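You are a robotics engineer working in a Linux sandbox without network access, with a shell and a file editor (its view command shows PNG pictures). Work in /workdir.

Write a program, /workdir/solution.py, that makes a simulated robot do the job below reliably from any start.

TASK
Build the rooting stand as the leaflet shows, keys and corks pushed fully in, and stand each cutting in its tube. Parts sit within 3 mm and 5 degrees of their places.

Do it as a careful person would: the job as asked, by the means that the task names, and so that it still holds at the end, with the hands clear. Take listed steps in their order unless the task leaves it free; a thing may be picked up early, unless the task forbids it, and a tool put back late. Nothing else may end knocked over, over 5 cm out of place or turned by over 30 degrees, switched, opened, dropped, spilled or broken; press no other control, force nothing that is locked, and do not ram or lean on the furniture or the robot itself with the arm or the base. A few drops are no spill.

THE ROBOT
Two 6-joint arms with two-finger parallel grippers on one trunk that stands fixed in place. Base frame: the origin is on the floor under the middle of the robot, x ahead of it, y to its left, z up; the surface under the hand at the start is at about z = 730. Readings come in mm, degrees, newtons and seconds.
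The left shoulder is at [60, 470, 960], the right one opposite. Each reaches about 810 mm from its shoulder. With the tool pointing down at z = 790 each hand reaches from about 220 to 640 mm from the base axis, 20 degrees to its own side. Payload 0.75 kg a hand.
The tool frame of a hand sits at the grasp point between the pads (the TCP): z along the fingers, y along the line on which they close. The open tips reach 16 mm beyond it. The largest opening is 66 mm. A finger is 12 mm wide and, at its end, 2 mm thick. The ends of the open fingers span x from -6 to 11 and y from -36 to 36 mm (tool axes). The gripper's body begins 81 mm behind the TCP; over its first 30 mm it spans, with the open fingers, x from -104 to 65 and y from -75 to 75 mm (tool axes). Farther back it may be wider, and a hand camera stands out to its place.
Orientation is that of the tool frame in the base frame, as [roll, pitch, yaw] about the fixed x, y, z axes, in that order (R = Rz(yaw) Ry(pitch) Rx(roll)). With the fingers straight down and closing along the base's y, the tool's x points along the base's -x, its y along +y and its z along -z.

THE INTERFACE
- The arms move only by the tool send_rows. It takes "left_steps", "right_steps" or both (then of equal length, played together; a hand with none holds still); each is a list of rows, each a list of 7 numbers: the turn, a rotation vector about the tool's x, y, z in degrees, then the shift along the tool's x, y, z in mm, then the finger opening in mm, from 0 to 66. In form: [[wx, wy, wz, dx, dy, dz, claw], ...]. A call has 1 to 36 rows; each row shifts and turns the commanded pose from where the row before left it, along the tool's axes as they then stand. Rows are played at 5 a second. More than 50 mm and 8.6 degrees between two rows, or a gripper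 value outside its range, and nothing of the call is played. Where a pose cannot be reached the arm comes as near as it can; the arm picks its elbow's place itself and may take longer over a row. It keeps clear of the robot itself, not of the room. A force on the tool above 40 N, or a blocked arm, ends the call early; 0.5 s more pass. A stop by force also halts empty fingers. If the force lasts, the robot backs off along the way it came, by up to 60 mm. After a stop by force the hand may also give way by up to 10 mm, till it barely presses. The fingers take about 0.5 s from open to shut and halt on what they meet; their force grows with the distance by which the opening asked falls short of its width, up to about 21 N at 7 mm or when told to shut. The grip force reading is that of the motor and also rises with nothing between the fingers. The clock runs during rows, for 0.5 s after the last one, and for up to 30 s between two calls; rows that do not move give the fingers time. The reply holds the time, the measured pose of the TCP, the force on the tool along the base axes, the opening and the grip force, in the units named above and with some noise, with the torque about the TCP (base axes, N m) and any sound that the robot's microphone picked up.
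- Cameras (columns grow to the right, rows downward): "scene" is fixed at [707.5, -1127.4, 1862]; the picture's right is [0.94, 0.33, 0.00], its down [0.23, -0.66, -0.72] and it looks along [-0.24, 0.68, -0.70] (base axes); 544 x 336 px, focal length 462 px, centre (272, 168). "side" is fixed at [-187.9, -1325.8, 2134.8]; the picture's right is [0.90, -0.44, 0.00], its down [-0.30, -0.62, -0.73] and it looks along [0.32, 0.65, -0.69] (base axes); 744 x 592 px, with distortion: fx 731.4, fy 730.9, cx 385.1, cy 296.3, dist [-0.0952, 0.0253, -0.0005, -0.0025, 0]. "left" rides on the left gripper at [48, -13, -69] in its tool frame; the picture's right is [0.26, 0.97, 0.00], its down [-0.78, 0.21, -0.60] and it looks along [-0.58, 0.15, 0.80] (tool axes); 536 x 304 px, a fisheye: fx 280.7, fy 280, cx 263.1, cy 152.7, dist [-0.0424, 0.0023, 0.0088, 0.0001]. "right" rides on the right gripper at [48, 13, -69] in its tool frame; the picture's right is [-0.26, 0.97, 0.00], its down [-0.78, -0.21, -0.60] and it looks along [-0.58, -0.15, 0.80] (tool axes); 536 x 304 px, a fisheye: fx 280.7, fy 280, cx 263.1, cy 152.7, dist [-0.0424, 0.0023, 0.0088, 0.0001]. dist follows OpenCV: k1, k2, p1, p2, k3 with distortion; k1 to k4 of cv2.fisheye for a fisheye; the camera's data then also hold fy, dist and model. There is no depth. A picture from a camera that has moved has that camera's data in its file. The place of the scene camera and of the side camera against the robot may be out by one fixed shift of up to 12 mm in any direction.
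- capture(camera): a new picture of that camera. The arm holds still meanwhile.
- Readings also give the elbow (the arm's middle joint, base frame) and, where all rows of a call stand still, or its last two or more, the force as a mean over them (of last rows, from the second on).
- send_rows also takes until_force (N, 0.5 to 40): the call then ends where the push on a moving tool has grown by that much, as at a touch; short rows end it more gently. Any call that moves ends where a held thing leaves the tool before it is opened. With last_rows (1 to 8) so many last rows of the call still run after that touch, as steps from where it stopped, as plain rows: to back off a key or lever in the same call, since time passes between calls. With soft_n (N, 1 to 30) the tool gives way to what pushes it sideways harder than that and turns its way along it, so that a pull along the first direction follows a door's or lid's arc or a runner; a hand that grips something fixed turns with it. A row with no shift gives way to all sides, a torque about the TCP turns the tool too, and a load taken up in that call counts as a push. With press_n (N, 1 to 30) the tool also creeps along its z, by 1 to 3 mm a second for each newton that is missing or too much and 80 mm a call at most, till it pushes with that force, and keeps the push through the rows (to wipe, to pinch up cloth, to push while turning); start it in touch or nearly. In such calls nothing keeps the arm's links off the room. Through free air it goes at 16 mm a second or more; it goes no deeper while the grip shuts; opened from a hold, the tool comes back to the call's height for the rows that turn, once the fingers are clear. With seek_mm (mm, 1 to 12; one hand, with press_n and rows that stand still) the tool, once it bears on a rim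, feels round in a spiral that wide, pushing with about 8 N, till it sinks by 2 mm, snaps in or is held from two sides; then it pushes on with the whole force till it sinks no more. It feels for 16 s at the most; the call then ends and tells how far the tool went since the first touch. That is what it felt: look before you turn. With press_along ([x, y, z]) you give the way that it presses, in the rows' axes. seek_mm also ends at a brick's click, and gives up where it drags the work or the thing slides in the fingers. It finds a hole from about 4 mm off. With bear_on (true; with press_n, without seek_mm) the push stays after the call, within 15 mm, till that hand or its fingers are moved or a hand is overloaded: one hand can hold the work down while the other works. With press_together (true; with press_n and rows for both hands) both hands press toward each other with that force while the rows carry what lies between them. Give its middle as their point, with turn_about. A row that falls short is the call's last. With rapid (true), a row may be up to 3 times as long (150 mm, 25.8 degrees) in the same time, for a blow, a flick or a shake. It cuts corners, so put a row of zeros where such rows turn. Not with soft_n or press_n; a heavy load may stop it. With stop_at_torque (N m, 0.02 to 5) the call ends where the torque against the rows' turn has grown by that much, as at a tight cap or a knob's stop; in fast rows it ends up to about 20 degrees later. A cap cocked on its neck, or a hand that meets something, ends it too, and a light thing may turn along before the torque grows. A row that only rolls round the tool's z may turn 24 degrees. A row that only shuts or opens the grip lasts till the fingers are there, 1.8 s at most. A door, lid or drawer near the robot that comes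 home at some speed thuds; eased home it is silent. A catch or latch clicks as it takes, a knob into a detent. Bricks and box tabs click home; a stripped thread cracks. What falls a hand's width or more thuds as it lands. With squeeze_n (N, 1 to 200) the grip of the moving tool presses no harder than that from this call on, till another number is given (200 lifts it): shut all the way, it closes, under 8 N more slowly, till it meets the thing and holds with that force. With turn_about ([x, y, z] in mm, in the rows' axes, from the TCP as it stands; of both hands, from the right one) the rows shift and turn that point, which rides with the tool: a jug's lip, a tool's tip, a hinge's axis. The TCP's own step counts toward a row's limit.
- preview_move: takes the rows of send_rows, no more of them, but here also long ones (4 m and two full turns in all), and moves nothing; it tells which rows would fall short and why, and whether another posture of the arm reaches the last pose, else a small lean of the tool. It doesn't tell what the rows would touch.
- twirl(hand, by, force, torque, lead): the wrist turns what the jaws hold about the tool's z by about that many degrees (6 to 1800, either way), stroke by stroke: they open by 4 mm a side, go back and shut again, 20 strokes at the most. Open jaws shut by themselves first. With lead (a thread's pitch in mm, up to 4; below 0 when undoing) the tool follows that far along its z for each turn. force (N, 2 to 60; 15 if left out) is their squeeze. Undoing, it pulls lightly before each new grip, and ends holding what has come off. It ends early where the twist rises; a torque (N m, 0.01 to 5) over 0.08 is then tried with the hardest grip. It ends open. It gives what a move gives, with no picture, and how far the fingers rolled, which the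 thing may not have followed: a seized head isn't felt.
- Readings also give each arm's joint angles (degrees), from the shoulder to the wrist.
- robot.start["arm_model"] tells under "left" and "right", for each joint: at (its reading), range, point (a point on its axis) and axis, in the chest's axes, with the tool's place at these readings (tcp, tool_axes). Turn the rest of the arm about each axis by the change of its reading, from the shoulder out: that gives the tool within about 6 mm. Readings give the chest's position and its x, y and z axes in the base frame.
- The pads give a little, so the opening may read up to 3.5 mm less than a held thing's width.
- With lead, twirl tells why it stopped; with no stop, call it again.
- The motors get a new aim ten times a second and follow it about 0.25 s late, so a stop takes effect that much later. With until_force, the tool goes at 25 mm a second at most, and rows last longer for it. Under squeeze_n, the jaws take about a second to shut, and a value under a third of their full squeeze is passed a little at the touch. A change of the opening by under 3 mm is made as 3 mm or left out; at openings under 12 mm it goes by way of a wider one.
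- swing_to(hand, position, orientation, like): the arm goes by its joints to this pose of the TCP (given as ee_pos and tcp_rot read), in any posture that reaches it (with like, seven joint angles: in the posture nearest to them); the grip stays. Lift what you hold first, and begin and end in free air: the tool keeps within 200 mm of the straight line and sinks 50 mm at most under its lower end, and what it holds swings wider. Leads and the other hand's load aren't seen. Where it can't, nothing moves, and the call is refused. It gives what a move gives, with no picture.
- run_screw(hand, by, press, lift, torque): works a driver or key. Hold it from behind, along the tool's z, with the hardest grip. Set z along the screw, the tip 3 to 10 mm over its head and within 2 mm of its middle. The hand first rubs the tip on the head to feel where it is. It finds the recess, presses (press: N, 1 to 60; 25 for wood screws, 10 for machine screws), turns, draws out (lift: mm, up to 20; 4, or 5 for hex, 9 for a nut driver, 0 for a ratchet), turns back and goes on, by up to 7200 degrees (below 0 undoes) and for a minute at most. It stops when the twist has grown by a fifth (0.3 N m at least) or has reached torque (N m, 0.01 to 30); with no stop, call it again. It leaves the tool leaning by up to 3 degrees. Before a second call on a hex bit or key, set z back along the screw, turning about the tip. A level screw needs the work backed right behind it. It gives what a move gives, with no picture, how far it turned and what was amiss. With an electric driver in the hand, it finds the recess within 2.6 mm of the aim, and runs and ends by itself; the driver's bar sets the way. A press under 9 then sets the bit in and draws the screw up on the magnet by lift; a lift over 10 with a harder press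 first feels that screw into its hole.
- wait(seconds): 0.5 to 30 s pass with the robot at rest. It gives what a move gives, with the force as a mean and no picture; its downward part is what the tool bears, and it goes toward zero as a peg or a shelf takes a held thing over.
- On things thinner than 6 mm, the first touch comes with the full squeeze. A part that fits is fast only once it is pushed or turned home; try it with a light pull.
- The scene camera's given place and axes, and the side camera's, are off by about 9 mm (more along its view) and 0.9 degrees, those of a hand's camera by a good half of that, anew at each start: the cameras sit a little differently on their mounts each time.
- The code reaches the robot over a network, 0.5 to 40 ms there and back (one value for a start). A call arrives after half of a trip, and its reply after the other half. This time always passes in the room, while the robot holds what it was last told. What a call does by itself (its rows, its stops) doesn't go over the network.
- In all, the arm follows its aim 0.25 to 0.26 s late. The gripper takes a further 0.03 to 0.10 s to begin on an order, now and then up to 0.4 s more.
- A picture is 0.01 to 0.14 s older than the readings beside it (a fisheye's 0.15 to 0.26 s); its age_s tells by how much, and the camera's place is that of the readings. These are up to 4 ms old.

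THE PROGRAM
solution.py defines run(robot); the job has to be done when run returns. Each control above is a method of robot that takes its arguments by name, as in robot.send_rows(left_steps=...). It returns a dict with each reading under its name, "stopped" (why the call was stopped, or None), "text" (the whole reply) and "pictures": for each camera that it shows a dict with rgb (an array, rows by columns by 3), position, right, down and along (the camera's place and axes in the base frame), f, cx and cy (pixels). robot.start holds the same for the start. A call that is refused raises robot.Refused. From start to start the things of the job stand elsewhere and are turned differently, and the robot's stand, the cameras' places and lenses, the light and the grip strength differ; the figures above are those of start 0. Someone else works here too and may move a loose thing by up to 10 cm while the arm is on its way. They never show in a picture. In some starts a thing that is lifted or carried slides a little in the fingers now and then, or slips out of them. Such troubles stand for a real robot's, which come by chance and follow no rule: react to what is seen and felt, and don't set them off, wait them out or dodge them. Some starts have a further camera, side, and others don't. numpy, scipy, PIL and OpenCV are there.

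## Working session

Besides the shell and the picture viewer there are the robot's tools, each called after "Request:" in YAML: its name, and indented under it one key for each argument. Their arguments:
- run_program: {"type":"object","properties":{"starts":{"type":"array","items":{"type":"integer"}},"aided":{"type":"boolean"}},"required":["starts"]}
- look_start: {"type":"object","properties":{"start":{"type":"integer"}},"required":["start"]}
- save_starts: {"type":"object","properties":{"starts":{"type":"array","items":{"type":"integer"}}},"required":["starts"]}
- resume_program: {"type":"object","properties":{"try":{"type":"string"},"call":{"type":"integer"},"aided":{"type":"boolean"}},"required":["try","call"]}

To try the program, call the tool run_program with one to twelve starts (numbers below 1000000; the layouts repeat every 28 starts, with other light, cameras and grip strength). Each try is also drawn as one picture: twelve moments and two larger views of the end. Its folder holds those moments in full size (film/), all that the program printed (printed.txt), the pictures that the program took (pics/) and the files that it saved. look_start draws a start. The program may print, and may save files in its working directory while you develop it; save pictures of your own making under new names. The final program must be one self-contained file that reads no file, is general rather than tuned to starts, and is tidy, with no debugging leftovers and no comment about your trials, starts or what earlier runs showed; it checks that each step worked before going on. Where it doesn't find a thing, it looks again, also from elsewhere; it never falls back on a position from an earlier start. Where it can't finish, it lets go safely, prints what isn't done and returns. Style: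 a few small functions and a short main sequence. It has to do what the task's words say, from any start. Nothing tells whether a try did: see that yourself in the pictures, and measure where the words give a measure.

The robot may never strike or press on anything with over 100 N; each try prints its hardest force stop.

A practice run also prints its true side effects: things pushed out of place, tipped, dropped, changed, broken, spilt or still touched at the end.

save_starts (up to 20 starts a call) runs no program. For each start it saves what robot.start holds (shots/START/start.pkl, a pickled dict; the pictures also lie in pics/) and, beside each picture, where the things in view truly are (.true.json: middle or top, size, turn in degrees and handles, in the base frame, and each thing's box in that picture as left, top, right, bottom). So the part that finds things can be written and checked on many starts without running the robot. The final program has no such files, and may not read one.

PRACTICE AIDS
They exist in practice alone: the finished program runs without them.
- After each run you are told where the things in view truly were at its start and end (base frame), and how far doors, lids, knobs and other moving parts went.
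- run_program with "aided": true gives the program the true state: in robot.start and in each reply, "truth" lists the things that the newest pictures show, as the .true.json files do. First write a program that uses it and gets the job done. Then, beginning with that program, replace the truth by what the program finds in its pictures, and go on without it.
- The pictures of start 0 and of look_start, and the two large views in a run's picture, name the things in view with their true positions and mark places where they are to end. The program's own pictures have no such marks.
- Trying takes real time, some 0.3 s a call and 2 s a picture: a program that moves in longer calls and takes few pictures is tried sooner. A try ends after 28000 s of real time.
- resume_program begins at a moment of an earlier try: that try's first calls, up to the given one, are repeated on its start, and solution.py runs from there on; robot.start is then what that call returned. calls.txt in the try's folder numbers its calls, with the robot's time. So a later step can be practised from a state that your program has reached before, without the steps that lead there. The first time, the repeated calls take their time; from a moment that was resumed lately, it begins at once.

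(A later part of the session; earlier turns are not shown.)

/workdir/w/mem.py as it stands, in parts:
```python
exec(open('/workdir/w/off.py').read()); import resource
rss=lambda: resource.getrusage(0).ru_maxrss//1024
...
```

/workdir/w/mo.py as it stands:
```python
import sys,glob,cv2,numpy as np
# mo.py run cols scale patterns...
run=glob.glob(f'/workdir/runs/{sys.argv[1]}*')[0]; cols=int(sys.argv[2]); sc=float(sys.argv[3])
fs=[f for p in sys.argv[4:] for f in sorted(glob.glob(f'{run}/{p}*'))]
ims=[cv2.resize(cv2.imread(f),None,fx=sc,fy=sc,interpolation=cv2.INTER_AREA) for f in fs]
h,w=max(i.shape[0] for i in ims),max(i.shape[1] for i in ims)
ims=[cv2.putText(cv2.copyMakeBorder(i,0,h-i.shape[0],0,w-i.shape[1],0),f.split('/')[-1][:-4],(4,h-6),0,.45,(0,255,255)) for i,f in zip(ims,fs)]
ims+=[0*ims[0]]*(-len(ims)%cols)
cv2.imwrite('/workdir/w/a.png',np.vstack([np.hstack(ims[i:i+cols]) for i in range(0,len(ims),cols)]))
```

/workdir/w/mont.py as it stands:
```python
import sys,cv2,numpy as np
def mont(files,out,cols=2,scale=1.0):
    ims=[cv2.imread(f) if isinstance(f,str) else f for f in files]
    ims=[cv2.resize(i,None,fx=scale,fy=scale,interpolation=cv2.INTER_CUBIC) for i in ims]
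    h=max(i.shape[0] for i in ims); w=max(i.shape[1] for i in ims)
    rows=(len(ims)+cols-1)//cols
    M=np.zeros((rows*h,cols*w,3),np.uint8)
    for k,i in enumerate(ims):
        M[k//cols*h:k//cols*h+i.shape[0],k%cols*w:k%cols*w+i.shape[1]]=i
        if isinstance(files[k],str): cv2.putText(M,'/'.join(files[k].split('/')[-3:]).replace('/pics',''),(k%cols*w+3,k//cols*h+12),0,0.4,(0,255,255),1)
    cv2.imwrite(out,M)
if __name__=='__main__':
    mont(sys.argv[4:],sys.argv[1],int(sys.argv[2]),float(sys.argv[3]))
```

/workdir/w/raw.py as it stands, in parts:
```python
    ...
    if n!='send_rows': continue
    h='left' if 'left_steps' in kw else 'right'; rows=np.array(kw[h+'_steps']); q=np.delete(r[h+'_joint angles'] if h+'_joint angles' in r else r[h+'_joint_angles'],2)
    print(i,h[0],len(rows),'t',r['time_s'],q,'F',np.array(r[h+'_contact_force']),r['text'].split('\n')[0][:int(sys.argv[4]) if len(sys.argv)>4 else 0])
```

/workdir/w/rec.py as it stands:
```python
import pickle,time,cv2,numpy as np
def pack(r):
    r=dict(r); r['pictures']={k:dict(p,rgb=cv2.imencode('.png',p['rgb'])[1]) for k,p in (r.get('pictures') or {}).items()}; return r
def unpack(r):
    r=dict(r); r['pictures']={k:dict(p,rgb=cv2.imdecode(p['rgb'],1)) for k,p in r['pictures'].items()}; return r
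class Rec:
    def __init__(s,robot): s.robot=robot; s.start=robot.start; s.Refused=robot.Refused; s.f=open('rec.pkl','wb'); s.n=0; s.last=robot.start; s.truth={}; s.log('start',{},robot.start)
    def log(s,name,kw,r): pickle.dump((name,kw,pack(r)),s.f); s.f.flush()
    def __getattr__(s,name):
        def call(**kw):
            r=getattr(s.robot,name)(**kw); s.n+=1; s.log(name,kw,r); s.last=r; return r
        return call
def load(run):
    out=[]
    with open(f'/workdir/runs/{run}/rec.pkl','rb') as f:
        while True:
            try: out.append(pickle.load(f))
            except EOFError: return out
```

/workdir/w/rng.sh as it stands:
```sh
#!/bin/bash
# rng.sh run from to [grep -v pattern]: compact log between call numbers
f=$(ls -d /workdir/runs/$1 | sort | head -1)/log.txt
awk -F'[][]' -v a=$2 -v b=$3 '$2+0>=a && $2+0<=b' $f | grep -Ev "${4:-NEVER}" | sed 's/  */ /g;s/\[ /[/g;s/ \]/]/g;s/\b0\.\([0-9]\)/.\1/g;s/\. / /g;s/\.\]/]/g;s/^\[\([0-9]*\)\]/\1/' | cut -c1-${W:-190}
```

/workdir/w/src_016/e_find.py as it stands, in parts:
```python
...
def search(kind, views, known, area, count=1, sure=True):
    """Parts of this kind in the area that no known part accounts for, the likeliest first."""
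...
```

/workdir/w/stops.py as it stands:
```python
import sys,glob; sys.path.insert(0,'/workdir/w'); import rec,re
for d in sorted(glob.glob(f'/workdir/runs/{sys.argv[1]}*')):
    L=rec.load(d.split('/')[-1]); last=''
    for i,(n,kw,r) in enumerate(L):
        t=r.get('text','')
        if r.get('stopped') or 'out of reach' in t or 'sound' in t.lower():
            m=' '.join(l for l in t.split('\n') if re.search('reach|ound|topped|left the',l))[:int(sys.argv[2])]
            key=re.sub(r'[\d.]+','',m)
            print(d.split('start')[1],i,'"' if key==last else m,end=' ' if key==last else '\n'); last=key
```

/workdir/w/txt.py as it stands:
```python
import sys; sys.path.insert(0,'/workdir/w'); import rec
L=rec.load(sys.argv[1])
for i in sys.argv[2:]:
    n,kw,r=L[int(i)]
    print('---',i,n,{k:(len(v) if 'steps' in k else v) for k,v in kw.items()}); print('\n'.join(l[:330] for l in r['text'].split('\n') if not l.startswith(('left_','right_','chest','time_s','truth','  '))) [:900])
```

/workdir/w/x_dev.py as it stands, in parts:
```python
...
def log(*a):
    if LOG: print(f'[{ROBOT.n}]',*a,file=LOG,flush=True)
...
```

View /workdir/w/a.png

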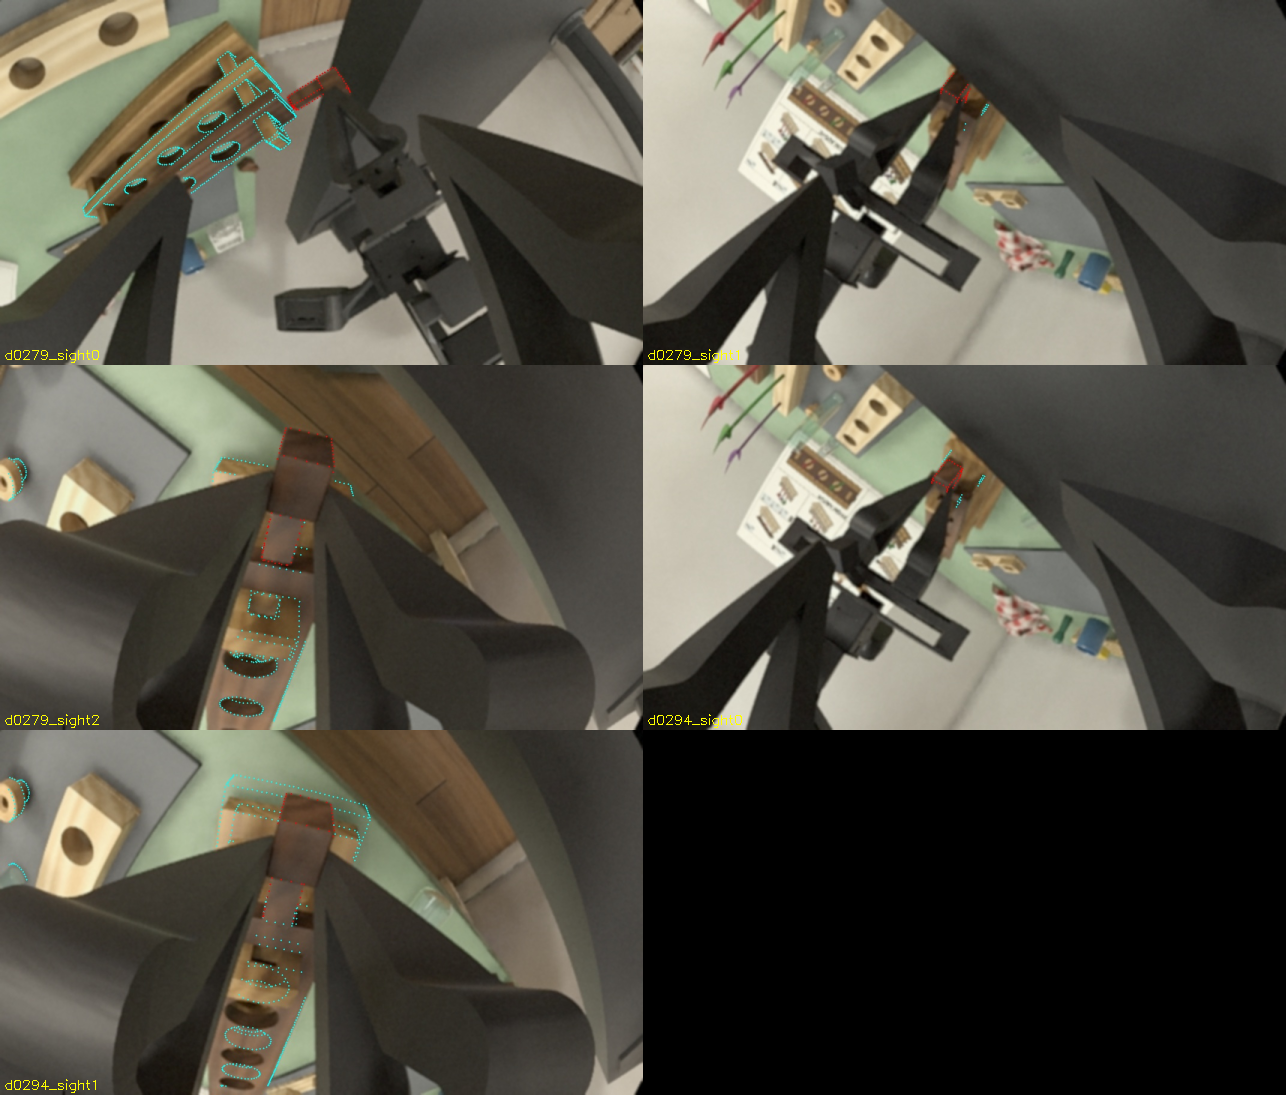

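```bash
cd /workdir; W=170 w/rng.sh 017_start34 337 435 'zzz' | grep -v "go right\|grip 66" | head -60; python3 w/txt.py 017_start34 344 | tail -2;  python3 w/stops.py 017_start34 120
```

```text
337 search key []
337 located key (249,309,8)t90h130 TRUE d[-5 2 1]t90
337 plan .0008 ('left', '(425,56,7)t90h-175')
338 grip 26.5 26.8 
339 go left [-44 10 140 1 29 -85] err [-1.4 -1.2 -1.9] 
341 line [-2.8 2.4 -1 .3 .6 .1] F [1.1 -.7 4.4] 
342 line [2.5 -2.2 1.5 -.6 -.3 -.3] F [0 -.1 -5.6] 
344 line [.7 .7 8.1 -.2 -.1 .5] F [-.8 1.5 7.4] STOP stops so far: 1, the hardest at 47 N stopped in row 3 (left hand): the force on the tool passed its limit at 47 N (th
345 line [1 .4 7.9 -.2 -.2 .5] F [-2.7 1.8 8.1] STOP stops so far: 2, the hardest at 50 N stopped in row 2 (left hand): the force on the tool passed its limit at 50 N (th
346 line [1.3 .2 8 -.1 -.3 .5] F [-1.8 2 8.1] STOP stops so far: 3, the hardest at 50 N stopped in row 2 (left hand): the force on the tool passed its limit at 50 N (the 
347 line [1.5 -.2 8.1 -.1 -.6 .5] F [-1.8 1.1 8] STOP stops so far: 4, the hardest at 50 N stopped in row 2 (left hand): the force on the tool passed its limit at 49 N (t
348 grip 0 15.9 stops so far: 4, the hardest at 50 N
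348 took key m0.76 comfort .00 w16.5 lean 2 left (251,309,17)t92h131
349 line [.7 -1.7 .1 -.3 .1 -.1] F [-.9 -.4 -6.4] stops so far: 4, the hardest at 50 N
350 go left [-48 59 51 0 70 -143] err [-1.8 .5 -4.2] stops so far: 4, the hardest at 50 N
355 sight [17.9 -83.7 8.7] z[-23.2 -52.4] h156.1 m0.73 hand [-11.7 14.4 20] base (434,-103,-0)t0h-1 .82 TRUE 
356 line [.8 -0 -1.4 0 -.2 .2] F [-8.7 10.9 1.4] stops so far: 4, the hardest at 50 N
357 line [-1.4 .9 -.8 .5 .3 -0] F [2.4 -1.5 -3.7] stops so far: 4, the hardest at 50 N
358 line [-1 -.6 -2.3 -.1 0 -.1] F [9.4 -10 -3.8] stops so far: 4, the hardest at 50 N
359 line [.7 -1.6 2 -.2 -.2 -0] F [3.9 -3.4 -3.8] stops so far: 4, the hardest at 50 N
360 line [-1.3 -.7 -1.6 -.3 0 -.1] F [-6 6.3 5.4] stops so far: 4, the hardest at 50 N
362 sight [18.2 -83.8 8.2] z[-23.4 -52.3] h155.9 m0.76 hand [-11.8 14.4 20.1] base (434,-103,-0)t0h-1 .80 TRUE 
363 grip 26.5 26.8 stops so far: 4, the hardest at 50 N
364 line [-.1 -.7 -1.8 0 .3 -0] F [1.8 -.9 -5.6] stops so far: 4, the hardest at 50 N
364 aside key (423,56,7)t90h-175 TRUE d[-4 3 0]t90
365 go left [20 -15 100 -0 85 -0] err [.7 -5.3 -.4] stops so far: 4, the hardest at 50 N
371 search key ['(421,55,7)t93h-174 .64+.50']
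371 located key (421,55,7)t93h-174 TRUE d[-5 2 -0]t90
371 plan .0013 ('right', '(423,42,3)t25h-44')
372 grip 26.5 27.0 stops so far: 4, the hardest at 50 N
375 line [-.2 -0 1 -.3 0 -.2] F [-10.8 -11.8 3.1] stops so far: 4, the hardest at 50 N
377 line [1.4 1.4 5.4 .3 -.4 -.1] F [-8.1 -8.3 7.3] stops so far: 4, the hardest at 50 N
378 line [1.8 1.9 5.2 .5 -.6 -0] F [-4.2 -4.7 4.6] stops so far: 4, the hardest at 50 N
379 line [-.4 -1.1 -.9 -.1 .5 -.1] F [-10.8 -10.5 5.3] stops so far: 4, the hardest at 50 N
380 line [-.4 -1.1 -.8 -.1 -0 -.2] F [11.2 11.6 -3.6] stops so far: 4, the hardest at 50 N
381 grip 0 15.9 stops so far: 4, the hardest at 50 N
381 took key m0.75 comfort .01 w16.5 lean 30 right (421,54,6)t90h-175
382 line [-2.7 -2.8 -7.9 -.7 .7 0] F [7.6 7.9 -6.1] stops so far: 4, the hardest at 50 N
385 go left [-33 23 101 -46 74 93] err [2.8 7.4 -4.7] stops so far: 4, the hardest at 50 N
387 go left [-39 2 150 -110 46 60] err [-.3 3.6 -.7] stops so far: 4, the hardest at 50 N
389 sight [-134.3 -3.9 86.1] z[-1.2 .6] h1.2 m0.75 hand [-14.3 15 18.6] base (366,119,-1)t0h29 .77 TRUE key[135 3 96]t2 
390 line [-1.6 -3.5 -3 -.6 .1 .1] F [-4.4 -7.1 4] stops so far: 4, the hardest at 50 N
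391 line [-.7 -.6 -.2 -.2 -0 -.1] F [-4.9 -6.5 5.9] stops so far: 4, the hardest at 50 N
392 line [-.6 -.4 -.2 -.2 0 -.2] F [-3.7 -4.9 4.4] stops so far: 4, the hardest at 50 N
393 line [-1 -.2 -.1 0 0 -.1] F [-5.5 -6.8 5.5] stops so far: 4, the hardest at 50 N
394 line [-1.9 .3 -.1 -0 .1 0] F [-6.5 -6.6 5.4] stops so far: 4, the hardest at 50 N
395 line [-2.8 .5 .1 -.1 .1 .1] F [-6.8 -6.9 5.2] stops so far: 4, the hardest at 50 N
396 line [-3 .9 -.1 .1 -0 .2] F [-6.9 -7.1 6.3] stops so far: 4, the hardest at 50 N
397 line [-3.5 .8 -.1 -0 -0 .2] F [-6.7 -7.5 5.9] stops so far: 4, the hardest at 50 N
398 line [-4.1 .4 0 -.1 .1 .3] F [-6.9 -8.1 4.9] stops so far: 4, the hardest at 50 N
400 line [-2.4 .4 -.1 -.1 -.1 .1] F [-6.6 -8.4 6.6] stops so far: 4, the hardest at 50 N
401 line [-2.5 .4 0 -.1 -.1 0] F [-6.4 -6.6 6.1] stops so far: 4, the hardest at 50 N
403 sight [-115.3 1.1 86.4] z[-.2 .4] h0.1 m0.66 hand [-14.5 15.9 18.4] base (367,120,0)t0h29 .65 TRUE key[115 -2 97]t1 
404 line [-2.7 -.1 -.1 -.5 .3 -.1] F [-7.4 -9.8 5.5] stops so far: 4, the hardest at 50 N
405 line [-3.1 .5 -.4 -.2 .3 .2] F [-8.2 -10.3 6.5] stops so far: 4, the hardest at 50 N
406 line [-3.2 .6 -.8 -0 .1 .4] F [-6.3 -9 7.1] stops so far: 4, the hardest at 50 N
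407 line [-2.1 .9 -.7 -0 -.1 .2] F [-5.5 -6.4 5.8] stops so far: 4, the hardest at 50 N
408 grip 26.5 26.9 stops so far: 4, the hardest at 50 N
409 line [.1 -1.8 -4.1 -.4 .4 -.3] F [5.6 7.9 -6.6] stops so far: 4, the hardest at 50 N
410 go left [-38 -5 140 -71 36 79] err [1.6 .3 2.6] stops so far: 4, the hardest at 50 N
stops so far: 1, the hardest at 47 N
stopped in row 3 (left hand): the force on the tool passed its limit at 47 N (the readings are from after the stop); the commanded pose is now the measured one
34 68 stopped in row 12 (left hand): the held thing left the tool; the commanded pose is now the measured one
34 344 stopped in row 3 (left hand): the force on the tool passed its limit at 47 N (the readings are from after the stop); the
34 345 " 34 346 " 34 347 " 34 433 right hand out of reach, approached as far as the arm can: row 14 (row 14: the arm would meet the robot's body; short by
34 434 right hand out of reach, approached as far as the arm can: row 1 (row 1: joint 3, 5 at its end (1 is at the shoulder); s
34 435 " 
```

```bash
cd /workdir; cat w/off.py | head -20; cat > w/body.py <<'E'
exec(open('/workdir/w/off.py').read())
import glob,re
np.set_printoptions(precision=0,suppress=True,linewidth=200)
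seen=set()
for d in sorted(glob.glob('/workdir/runs/01[3-7]*')):
    try: L=rec.load(d.split('/')[-1])
    except Exception as e: continue
    for i,(n,kw,r) in enumerate(L):
        t=r.get('text','')
        if 'out of reach' in t:
            h='left' if 'left_steps' in kw else 'right'; o='left' if h=='right' else 'right'
            m=re.search(r'can: (.*)',t).group(1)
            J=lambda h,r=r:np.delete(r[h+'_joint angles'] if h+'_joint angles' in r else r[h+'_joint_angles'],2)
            print(d.split('/')[-1],i,h[0],len(kw[h+'_steps']),re.sub(r'\(1 is at the shoulder\)|the arm would meet the |degrees|short by','',m)[:95],J(h),np.array(r[h+'_ee_pos']),'o',J(o)[:3])
E
python3 w/body.py | cut -c1-230
```

```text
# offline helpers
import sys,pickle,time,types,os,glob; sys.path.insert(0,'/workdir/w')
import rec,build
from mont import mont
exec(compile(build.source(),'solution_src','exec'))
np.set_printoptions(precision=2,suppress=True,linewidth=170)
class Stub:
    def __init__(s,start): s.start=start
    def capture(s,camera): return s.next
KN={'stand base':BASE,'wide rail':WIDE_RAIL,'narrow rail':NARROW_RAIL,'stand upright':UPRIGHT,'tenon key':KEY,'rooting tube':TUBE,'cork collar':CORK,**{k.name:k for k in CUTTINGS}}
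def survey_run(s): return sorted(glob.glob(f'/workdir/runs/00[789]_start{s}'))[-1].split('/')[-1]
def load_views(run,n=None):
    L=rec.load(run); robot=Stub(rec.unpack(L[0][2])); arms={s:Arm(robot,s) for s in SHOULDERS}; views=[]; truth={}; arms['left'].partner,arms['right'].partner=arms['right'],arms['left']
    for name,kw,r in L[1:]:
        if name=='capture':
            robot.next=rec.unpack(r); views.append(arms[kw['camera']].look()); views[-1].truth=r.get('truth')
            for t in r.get('truth') or []: truth[(t['name'],tuple(t['centre']))]=t
            if len(views)==n: break
        elif 'left_ee_pos' in r:
            for a in arms.values(): a.take(r)
017_start34 433 r 16 row 14 (row 14: robot's body;  32.0 mm and 7.0 ) [ 52.  63.   1.  11. 127. 118.] [356. -35. 978.] o [-19. -16. 100.]
017_start34 434 r 7 row 1 (row 1: joint 3, 5 at its end ;  29.0 mm and 5.0 ) [ 52.  63.   1.  11. 127. 118.] [356. -35. 978.] o [-19. -16. 100.]
017_start34 435 r 23 row 1 (row 1: joint 3, 5 at its end ;  32.0 mm and 4.0 ) [ 52.  63.   1.  11. 127. 118.] [356. -35. 978.] o [-19. -16. 100.]
017_start36 811 r 19 row 5 (row 5: robot's body;  4.0 mm and 0.0 ) [ 40. -26. 160. -26.  38. 104.] [ 226. -401.  856.] o [-18. -16. 100.]
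017_start36 820 r 36 row 9 (row 9: robot's body;  2.0 mm and 7.0 ) [  8. -17. 162.  94.  22. 108.] [ 296. -361.  869.] o [-18. -16. 100.]
017_start36 829 r 36 row 7 (row 7: robot's body;  18.0 mm and 2.0 ) [ 10. -27. 161.  30.  37.  71.] [ 224. -379.  861.] o [-18. -17. 100.]
017_start38 242 r 10 row 9 (row 9: robot's body;  12.0 mm and 4.0 ) [ 113.   47.   55.  -25.   92. -153.] [-64.  34. 885.] o [-21. -16. 101.]
017_start38 243 r 2 row 1 (row 1: robot's body;  11.0 mm and 4.0 ) [ 113.   47.   54.  -26.   92. -153.] [-62.  34. 885.] o [-21. -16. 101.]
017_start38 244 r 2 row 1 (row 1: robot's body;  15.0 mm and 4.0 ) [ 113.   47.   54.  -26.   92. -153.] [-62.  34. 885.] o [-21. -16. 101.]
017_start38 245 r 2 row 1 (row 1: robot's body;  15.0 mm and 4.0 ) [ 113.   47.   54.  -26.   92. -153.] [-62.  35. 885.] o [-21. -16. 101.]
017_start40 734 r 2 row 1 (row 1: joint 2 at its end ;  4.0 mm and 1.0 ) [  4.  70.  33.  30.  65. -13.] [ 693. -336.  764.] o [64. 64. 52.]
017_start40 735 r 12 row 2 (row 2: joint 2 at its end ;  3.0 mm and 0.0 ) [  4.  70.  34.  30.  65. -13.] [ 692. -335.  761.] o [64. 64. 52.]
017_start40 736 r 2 row 1 (row 1: joint 2 at its end ;  6.0 mm and 1.0 ) [  4.  70.  34.  31.  64. -13.] [ 692. -335.  760.] o [64. 64. 52.]
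017_start40 737 r 12 row 1 (row 1: joint 2 at its end ;  5.0 mm and 1.0 ) [  4.  70.  35.  31.  63. -13.] [ 692. -336.  759.] o [64. 64. 52.]
017_start40 738 r 2 row 1 (row 1: joint 2 at its end ;  7.0 mm and 1.0 ) [  4.  70.  35.  31.  63. -13.] [ 692. -336.  758.] o [64. 64. 52.]
017_start40 739 r 12 row 1 (row 1: joint 2 at its end ;  5.0 mm and 1.0 ) [  4.  69.  36.  31.  62. -14.] [ 692. -336.  758.] o [64. 64. 52.]
017_start40 740 r 2 row 1 (row 1: joint 2 at its end ;  9.0 mm and 2.0 ) [  4.  69.  36.  31.  62. -14.] [ 692. -336.  758.] o [64. 64. 52.]
017_start40 743 r 4 row 1 (row 1: joint 2 at its end ;  0.0 mm and 4.0 ) [  4.  69.  36.  31.  62. -14.] [ 692. -334.  760.] o [64. 64. 52.]
017_start51 1076 r 36 row 32 (row 32: robot's body;  4.0 mm and 5.0 ) [ 12. -22. 163.  62.  31.  73.] [ 242. -340.  865.] o [-22. -18. 100.]
017_start51 1097 r 18 row 12 (row 12: robot's body;  8.0 mm and 5.0 ) [ 12. -20. 162.  60.  34.  73.] [ 233. -334.  861.] o [-22. -18. 100.]
017_start51 1118 r 18 row 12 (row 12: robot's body;  6.0 mm and 4.0 ) [ 12. -17. 161.  64.  36.  68.] [ 229. -325.  859.] o [-22. -18. 100.]
```

```bash
cd /workdir; W=165 w/rng.sh 017_start30 477 660 'line|grip|  go|search' ; echo; W=165 w/rng.sh 017_start41 326 400 'line|grip|  go|search'
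```

```text
477 checked -.3 [-1 -.6 5.7] z[.7 -.4] h-121.0 m0.77 base .72 TRUE tube[1 1 56]t0 
477 ck 10
477 ==== stage 10 cpu 153
485 located tube (618,-233,14)t90h-93 TRUE d[4 -15 1]t90
485 plan .0476 ('right', '(503,-33,13)t90h163')
495 took tube m0.72 comfort .05 w25.6 lean 32 right (622,-233,15)t89h88
503 sight [89.9 -137.1 23.4] z[41.4 39.5] h135.1 m0.68 hand [26 .4 .9] base (446,-163,-0)t0h-3 .77 TRUE 
514 sight [94.8 -144 13.4] z[41.8 39.2] h132.9 m0.70 hand [26.3 -.1 1.8] base (446,-163,-0)t0h-3 .81 TRUE 
516 aside tube (504,-33,13)t90h163 TRUE d[8 -10 1]t90
525 located tube (534,63,15)t92h158 TRUE d[10 -10 0]t90
533 took tube m0.71 comfort .15 w25.6 lean 31 right (535,64,13)t91h-50
540 sight [-48.7 1.4 95.9] z[-.6 -1.7] h-75.4 m0.69 hand [-72.7 1.7 54.4] base (350,44,0)t0h31 .71 TRUE tube[50 2 149]t179 
550 sight [-50.9 -1.9 83.7] z[.2 .3] h-75.3 m0.70 hand [-72.4 1.4 53.8] base (350,43,-0)t0h31 .69 TRUE tube[52 4 136]t178 
564 sight [-51.3 .6 83.7] z[-.5 -.2] h-75.1 m0.72 hand [-72 1.6 53.6] base (351,44,-0)t0h31 .73 TRUE tube[53 1 136]t179 
574 sight [-52.3 -3.6 84.1] z[1.3 .3] h-75.3 m0.74 hand [-72.1 .1 53.4] base (350,44,-0)t0h31 .72 TRUE tube[53 4 136]t177 
589 sight [-52.1 -3.3 84.4] z[-0 1.5] h-75.2 m0.71 hand [-72.9 -.4 51.3] base (351,44,-0)t0h31 .73 TRUE tube[53 3 136]t177 
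598 sight [-50.3 -1.7 84] z[-.7 .5] h-75.5 m0.68 hand [-73.6 .8 50.2] base (351,44,0)t0h31 .71 TRUE tube[51 2 136]t178 
613 sight [-51.3 -1.1 84.2] z[-.1 0] h-75.4 m0.74 hand [-73.9 1 49.8] base (352,44,-0)t0h31 .73 TRUE tube[51 2 136]t179 
625 sight [-51.6 -0 84.5] z[0 -.6] h-75.2 m0.75 hand [-73.4 1.1 50.2] base (351,44,-0)t0h30 .72 TRUE tube[53 2 136]t179 
626 FAIL the tube won't go in
634 sight [171.7 -74.1 31.6] z[-42.5 -38.4] h-117.4 m0.72 hand [-78.7 -.6 50.8] base (445,-163,1)t0h-3 .74 TRUE 
645 sight [165.2 -75.2 16.3] z[-41.5 -39.5] h-75.1 m0.73 hand [-79.4 -.4 51.5] base (445,-163,1)t0h-3 .74 TRUE 
655 located tube (507,-38,11)t90h-15 TRUE d[11 -9 -2]t90
655 plan .0685 ('left', '(361,-89,12)t0h162')

326 checked .1 [-95.4 -.2 85.9] z[.5 -.3] h-.2 m0.74 base .73 TRUE key[96 -0 97]t0 
326 ck 7
326 ==== stage 7 cpu 148
334 located key (274,311,8)t20h-16 TRUE d[2 4 0]t20
345 took key m0.69 comfort .86 w13.6 lean 10 left (276,310,10)t21h-17
352 sight [138.7 -1.5 81.2] z[-2.8 .4] h-179.7 m0.73 hand [-14.1 1.2 20.9] base (346,107,-0)t0h30 .71 TRUE key[-137 2 92]t3 
362 sight [111.6 -1.6 83.1] z[-.8 -.3] h178.4 m0.59 hand [-14.4 1.7 23.4] base (347,105,1)t0h32 .49 TRUE key[-131 -1 97]t0 
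376 FAIL the key isn't in its place
394 located key (428,274,8)t90h-3 TRUE d[1 6 1]t90
394 plan .0020 ('left', '(337,218,7)t90h132')
```

```bash
cd /workdir; df -h . | tail -1; du -sh runs; python3 w/mo.py 017_start41 3 0.45 d0352 d0362;  W=165 w/rng.sh 017_start41 346 364 'grip'
```

```text
/dev/vda        252G  5.2G   76G   7% /
3.6G	runs
346 line [1.3 -1.5 1.3 .1 -.1 .3] F [-.6 .7 -7] 
347 go left [-47 34 89 36 55 83] err [-1.3 -1 -4.3] 
348 go right [33 59 39 61 77 -2] err [-.9 .7 -3.1] 
350 go right [31 65 34 61 78 -64] err [.5 -0 0] 
352 sight [138.7 -1.5 81.2] z[-2.8 .4] h-179.7 m0.73 hand [-14.1 1.2 20.9] base (346,107,-0)t0h30 .71 TRUE key[-137 2 92]t3 
353 line [2.6 .7 .2 -.2 -.3 .1] F [1.5 0 -6.4] 
354 line [3 3.8 -.2 -.1 -.2 1] F [3.1 .6 3.8] 
355 line [2.4 3.5 -.3 .2 .2 .1] F [8 -5.7 -4.3] 
356 line [2 2.6 -.3 .2 .1 .1] F [4.8 -1.3 -2.1] 
357 line [-.3 -.4 -.4 .1 .1 -0] F [5.7 -1.8 -3.1] 
358 line [-.7 .9 .8 .2 -0 .1] F [10.6 -8.3 -3.5] 
359 line [-.3 .8 -.9 -.1 -.1 0] F [8.2 -3.3 .4] 
360 line [-2.1 -1.3 -1.1 -0 .1 .1] F [3.8 -.1 -5.6] 
362 sight [111.6 -1.6 83.1] z[-.8 -.3] h178.4 m0.59 hand [-14.4 1.7 23.4] base (347,105,1)t0h32 .49 TRUE key[-131 -1 97]t0 
363 line [-1 -1.9 1.6 -.3 -.1 -.1] F [7.2 -4.7 -5] 
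```

View /workdir/w/a.png

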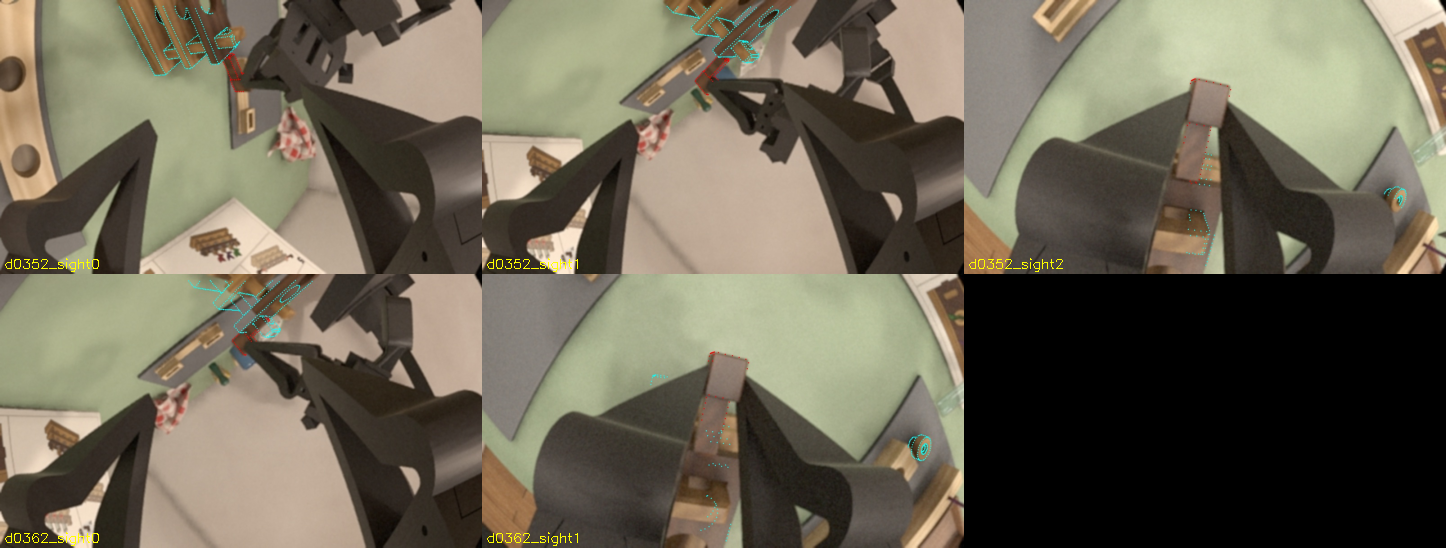

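```bash
cd /workdir; cat > w/ms.py <<'E'
import re,glob,sys,numpy as np,collections
D=collections.defaultdict(list)
for f in sorted(glob.glob(f'runs/{sys.argv[1]}*/log.txt')):
    st=0;kind=''
    for l in open(f):
        if 'stage' in l and '====' in l: st=int(l.split()[3])
        m=re.search(r'\] took (\S+) (?:\S+ )?m([\d.]+)',l)
        if m: kind=m.group(1); D['take '+kind].append((float(m.group(2)),f[14:16]+l[:6]))
        m=re.search(r'\] sight .* m([\d.]+) hand.* base \((\d+),(-?\d+).*h-?\d+ ([\d.]+)',l)
        if m:
            D['part '+kind].append((float(m.group(1)),f[14:16]+l[:6])); D['anchor '+kind].append((float(m.group(4)),f[14:16]+l[:6]))
        m=re.search(r'\] checked .* m([\d.]+) base ([\d.]+)',l)
        if m:
            k='key' if st in(6,7,14,15,19,20) else 'wood' if st<6 else 'tube' if st<11 else 'cork' if st<14 else 'cut'
            D['check '+k].append((float(m.group(1)),f[14:16]+l[:6])); D['cbase '+k].append((float(m.group(2)),f[14:16]+l[:6]))
for k,v in sorted(D.items()):
    v.sort(); print(k,len(v),'med',v[len(v)//2][0],' '.join(f'{a:.2f}@{b.strip()}' for a,b in v[:5]).replace('0.','.').replace(']',''))
E
python3 w/ms.py 017
```

```text
Traceback (most recent call last):
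  File "/workdir/w/ms.py", line 6, in <module>
    if 'stage' in l and '====' in l: st=int(l.split()[3])
                                        ~~~^^^^^^^^^^^^^^
ValueError: invalid literal for int() with base 10: 'in'
```

```bash
cd /workdir; sed -i "s/if 'stage' in l and '====' in l:/if '\] ==== stage' in l:/" w/ms.py; python3 w/ms.py 017
```

```text
anchor cork 59 med 0.73 .64@41[876 .64@50[79 s .65@50[73 s .68@41[819 .70@30[826
anchor green 10 med 0.75 .63@51[1006 .73@32[1171 .74@32[1160 .74@40[967 .74@51[996
anchor key 60 med 0.74 .49@41[362 .56@34[294 .65@34[403 .69@40[356 .69@50[357
anchor narrow 20 med 0.77 .63@40[244 .67@41[265 .70@34[248 .70@50[316 .71@30[245
anchor purple 8 med 0.73 .61@51[1054 .67@36[1034 .68@32[1229 .71@51[1044 .73@46[1039
anchor red 8 med 0.69 .57@32[1297 .62@32[1285 .66@51[1156 .68@51[1140 .69@36[1083
anchor tube 88 med 0.73 .67@30[460 .68@32[726 .68@40[566 .69@30[550 .69@51[590
anchor upright 47 med 0.77 .64@30[108 .64@41[142 .69@34[123 .72@32[201 .72@41[134
anchor wide 20 med 0.76 .65@41[226 .66@50[264 .71@40[202 .72@30[203 .73@34[207
cbase cork 46 med 0.72 .63@40[635 .67@41[767 .70@41[784 .70@41[825 .71@30[786
cbase cut 13 med 0.7 .66@32[1188 .68@32[1248 .68@51[1065 .69@51[1017 .70@36[1094
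cbase key 78 med 0.74 .39@30[1013 .58@32[1106 .60@46[1157 .66@36[1115 .66@40[895
cbase tube 24 med 0.75 .71@41[588 .71@41[636 .72@30[426 .72@30[477 .72@30[745
cbase wood 38 med 0.75 .71@30[113 .71@30[164 .71@34[212 .71@41[147 .72@30[208
check cork 46 med 0.7 .63@51[900 .66@32[801 .66@40[635 .66@41[784 .67@30[971
check cut 13 med 0.64 .52@51[1065 .54@32[1188 .55@36[1094 .57@36[998 .58@51[1017
check key 78 med 0.75 .52@30[1013 .57@46[1157 .58@36[1102 .61@32[1106 .67@36[1115
check tube 24 med 0.79 .68@41[716 .74@30[745 .74@36[693 .75@30[426 .75@41[588
check wood 38 med 0.74 .65@30[164 .67@34[212 .68@32[258 .68@41[147 .69@34[128
part cork 59 med 0.64 .55@32[1001 .56@32[991 .57@32[1051 .57@40[672 .57@40[809
part green 10 med 0.7 .64@40[954 .65@32[1160 .66@32[1171 .70@36[987 .70@40[967
part key 60 med 0.72 .58@36[75 s .59@41[362 .65@40[344 .66@34[403 .66@40[356
part narrow 20 med 0.72 .62@50[303 .64@41[254 .64@41[265 .65@30[230 .65@34[235
part purple 8 med 0.71 .69@32[1213 .69@32[1229 .69@51[1054 .71@36[1026 .71@36[1034
part red 8 med 0.71 .61@36[1075 .66@32[1285 .69@32[1297 .71@36[1083 .71@51[1140
part tube 88 med 0.73 .58@51[119 .60@51[128 .68@30[503 .68@30[598 .69@30[540
part upright 47 med 0.69 .61@41[181 .63@30[108 .64@41[142 .65@46[136 .66@30[99 s
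part wide 20 med 0.76 .64@40[177 .66@41[210 .66@50[245 .70@50[274 .71@36[248
take base 10 med 0.7 .64@38[68 t .68@32[154 .68@36[104 .70@30[66 t .70@50[134
take cork 29 med 0.61 .49@32[984 .55@40[653 .56@32[764 .56@41[746 .56@50[66 t
take green 5 med 0.63 .43@51[987 .61@32[1151 .63@36[971 .70@46[941 .77@40[945
take key 30 med 0.71 .59@50[434 .61@41[285 .66@30[318 .66@32[531 .66@41[402
take narrow 9 med 0.73 .70@50[296 .71@30[223 .71@36[281 .72@51[342 .73@41[247
take purple 4 med 0.63 .56@36[1018 .60@32[1205 .63@51[1036 .66@46[1018
take red 4 med 0.64 .57@36[1067 .60@51[1133 .64@32[1278 .67@46[1075
take tube 39 med 0.72 .58@41[558 .59@41[65 t .60@32[586 .60@32[709 .61@41[689
take upright 20 med 0.68 .53@51[187 .62@32[184 .63@30[143 .66@38[96 t .66@51[230
take wide 10 med 0.81 .76@41[203 .80@32[273 .80@51[295 .81@30[178 .81@34[185
```

```bash
cd /workdir; W=150 w/rng.sh 017_start40 895 950 'grip|search' | sed 's/stops so far.*//' | head -42; ls runs/017_start40/ | grep -E 'd0(89|9[0-4])' | tr '\n' ' '
```

```text
895 checked .3 [95.5 1.1 85.4] z[-.3 -.3] h179.7 m0.79 base .66 TRUE key[-96 -1 97]t0 
895 ck 16
895 ==== stage 16 cpu 243
896 go left [20 -15 100 -0 85 -0] err [-30 -41.2 5.1] 
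897 go right [8 19 83 15 76 -55] err [-.6 -22.4 -7.5] 
899 go right [41 30 78 -42 90 -34] err [-13.1 1.6 -15.7] 
901 go right [18 43 43 -1 109 -155] err [-10 -15.6 -14.3] 
902 located green cutting (509,-328,11)t1h136 TRUE d[2 -4 60]t1
904 go left [20 -15 100 -0 85 -0] err [-6.9 -2.7 -.6] 
906 go right [-2 19 133 114 45 28] err [87.8 5.9 64.8] 
907 FAIL the green cutting has been moved
909 go right [-6 10 111 53 58 17] err [14.3 -14.6 -9.5] 
911 go right [26 28 68 -13 90 57] err [-12.1 -4.1 -3.4] 
913 go right [-4 38 64 40 99 92] err [-11.1 -18.1 6.1] 
914 located green cutting (508,-329,12)t1h135 TRUE d[2 -3 60]t1
916 go right [-2 19 133 116 44 28] err [63.8 -.9 28.5] 
917 FAIL the green cutting has been moved
919 go right [-6 9 111 53 58 17] err [13.1 -20.9 -4.3] 
921 go right [26 28 68 -13 90 57] err [-11.2 -4.5 -1.9] 
923 go right [-4 38 64 40 99 92] err [-11.1 -17.1 5.2] 
924 located green cutting (507,-328,10)t3h120 TRUE d[7 -3 59]t3
924 plan .0737 ('right', '(508,-331,12)t0h-4')
926 go right [-4 21 127 99 45 42] err [61.9 -1.4 29.2] 
927 FAIL the green cutting has been moved
929 go right [-6 11 109 53 58 18] err [5.9 -11.3 -7.6] 
931 go right [26 30 65 -13 91 56] err [-13 -2.3 -6.7] 
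933 go right [-4 41 60 40 101 93] err [-15.3 -17.8 3] 
934 located green cutting (504,-326,10)t1h-169 TRUE d[3 -4 59]t4
936 go right [-5 37 87 49 78 54] err [28.2 -.4 14.5] 
938 line [9.2 -2.8 -11.7 1.4 1.2 -1.5] F [5.2 -1 -.4] 
939 line [-.6 .2 -12.2 -.1 1.4 -.5] F [10.6 .2 -4.6] 
941 line [.8 1 -4.5 .3 .4 -.6] F [8 -.9 -3.2] 
942 line [-1.2 1.2 -4.5 .4 .7 -.1] F [1.5 1.2 -4.7] 
943 line [-1.3 -0 -4.9 -0 .6 .2] F [1.3 .8 -5.9] 
944 line [-.3 0 -2.5 .1 .3 -0] F [11 -.5 -5.4] 
945 took green cutting m0.77 comfort .34 w5.6 lean 50 right (503,-327,8)t1h-169
946 line [-3.6 -.6 1.7 -.6 -.2 .1] F [2.9 0 -4.7] 
948 go right [69 38 65 -52 68 -91] err [-15.2 2.9 -15.4] 
950 go left [-26 28 87 -49 70 76] err [22.6 -5.3 -28.1] 
d0895_check0.jpg d0895_check1.jpg d0902_loc0.jpg d0902_loc1.jpg d0902_loc2.jpg d0914_loc0.jpg d0914_loc1.jpg d0914_loc2.jpg d0924_loc0.jpg d0924_loc1.jpg d0924_loc2.jpg d0934_loc0.jpg d0934_loc1.jpg d0934_loc2.jpg 
```

```bash
cd /workdir; cp -r src w/src_017; cat w/sub.py; cat w/build.py; python3 - <<'E'
import json
for s in (11,20):
    T=json.load(open(f'/workdir/shots/{s}/pics/000_scene.true.json')) 
    T=T['things'] if isinstance(T,dict) and 'things' in T else T
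    print(s,[(t['name'][:9],[round(x) for x in (t.get('centre') or t.get('middle') or t.get('top'))][:2]) for t in T])
E
```

```text
def sub(f,a,b,n=1):
    p=f if '/' in f else f'/workdir/src/{f}'; s=open(p).read(); assert s.count(a)>=1,(f,a); open(p,'w').write(s.replace(a,b) if n==0 else s.replace(a,b,n))
def between(f,a,b,new):
    p=f if '/' in f else f'/workdir/src/{f}'; s=open(p).read(); i=s.index(a); j=s.index(b,i) if b else len(s); open(p,'w').write(s[:i]+new+s[j:])
import sys,glob
def source(files=None): return ''.join(open(f).read() for f in sorted(glob.glob('/workdir/src/*.py')) if not files or f.split('/')[-1][0] in files)
if __name__=='__main__':
    open('/workdir/solution.py','w').write(source()+''.join('\n\n'+open(f).read() for f in sys.argv[1:]))
11 [('stand bas', [493, 26]), ('stand upr', [514, 146]), ('tenon key', [375, 208]), ('stand upr', [602, 147]), ('tenon key', [318, 107]), ('wide rail', [513, 298]), ('narrow ra', [515, 218]), ('rooting t', [622, -211]), ('green cut', [499, -327]), ('rooting t', [623, -160]), ('purple cu', [600, -321]), ('rooting t', [342, -223]), ('red cutti', [399, -327]), ('cork coll', [324, -324]), ('cork coll', [332, -132]), ('cork coll', [470, -235])]
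20 [('stand bas', [475, 143]), ('stand upr', [448, 312]), ('tenon key', [379, 321]), ('stand upr', [536, 311]), ('tenon key', [289, 401]), ('wide rail', [452, 464]), ('narrow ra', [451, 384]), ('rooting t', [353, -92]), ('green cut', [437, -169]), ('rooting t', [356, 17]), ('purple cu', [538, -165]), ('rooting t', [497, -89]), ('red cutti', [337, -167]), ('cork coll', [262, -42]), ('cork coll', [262, -182]), ('cork coll', [428, -77])]
```

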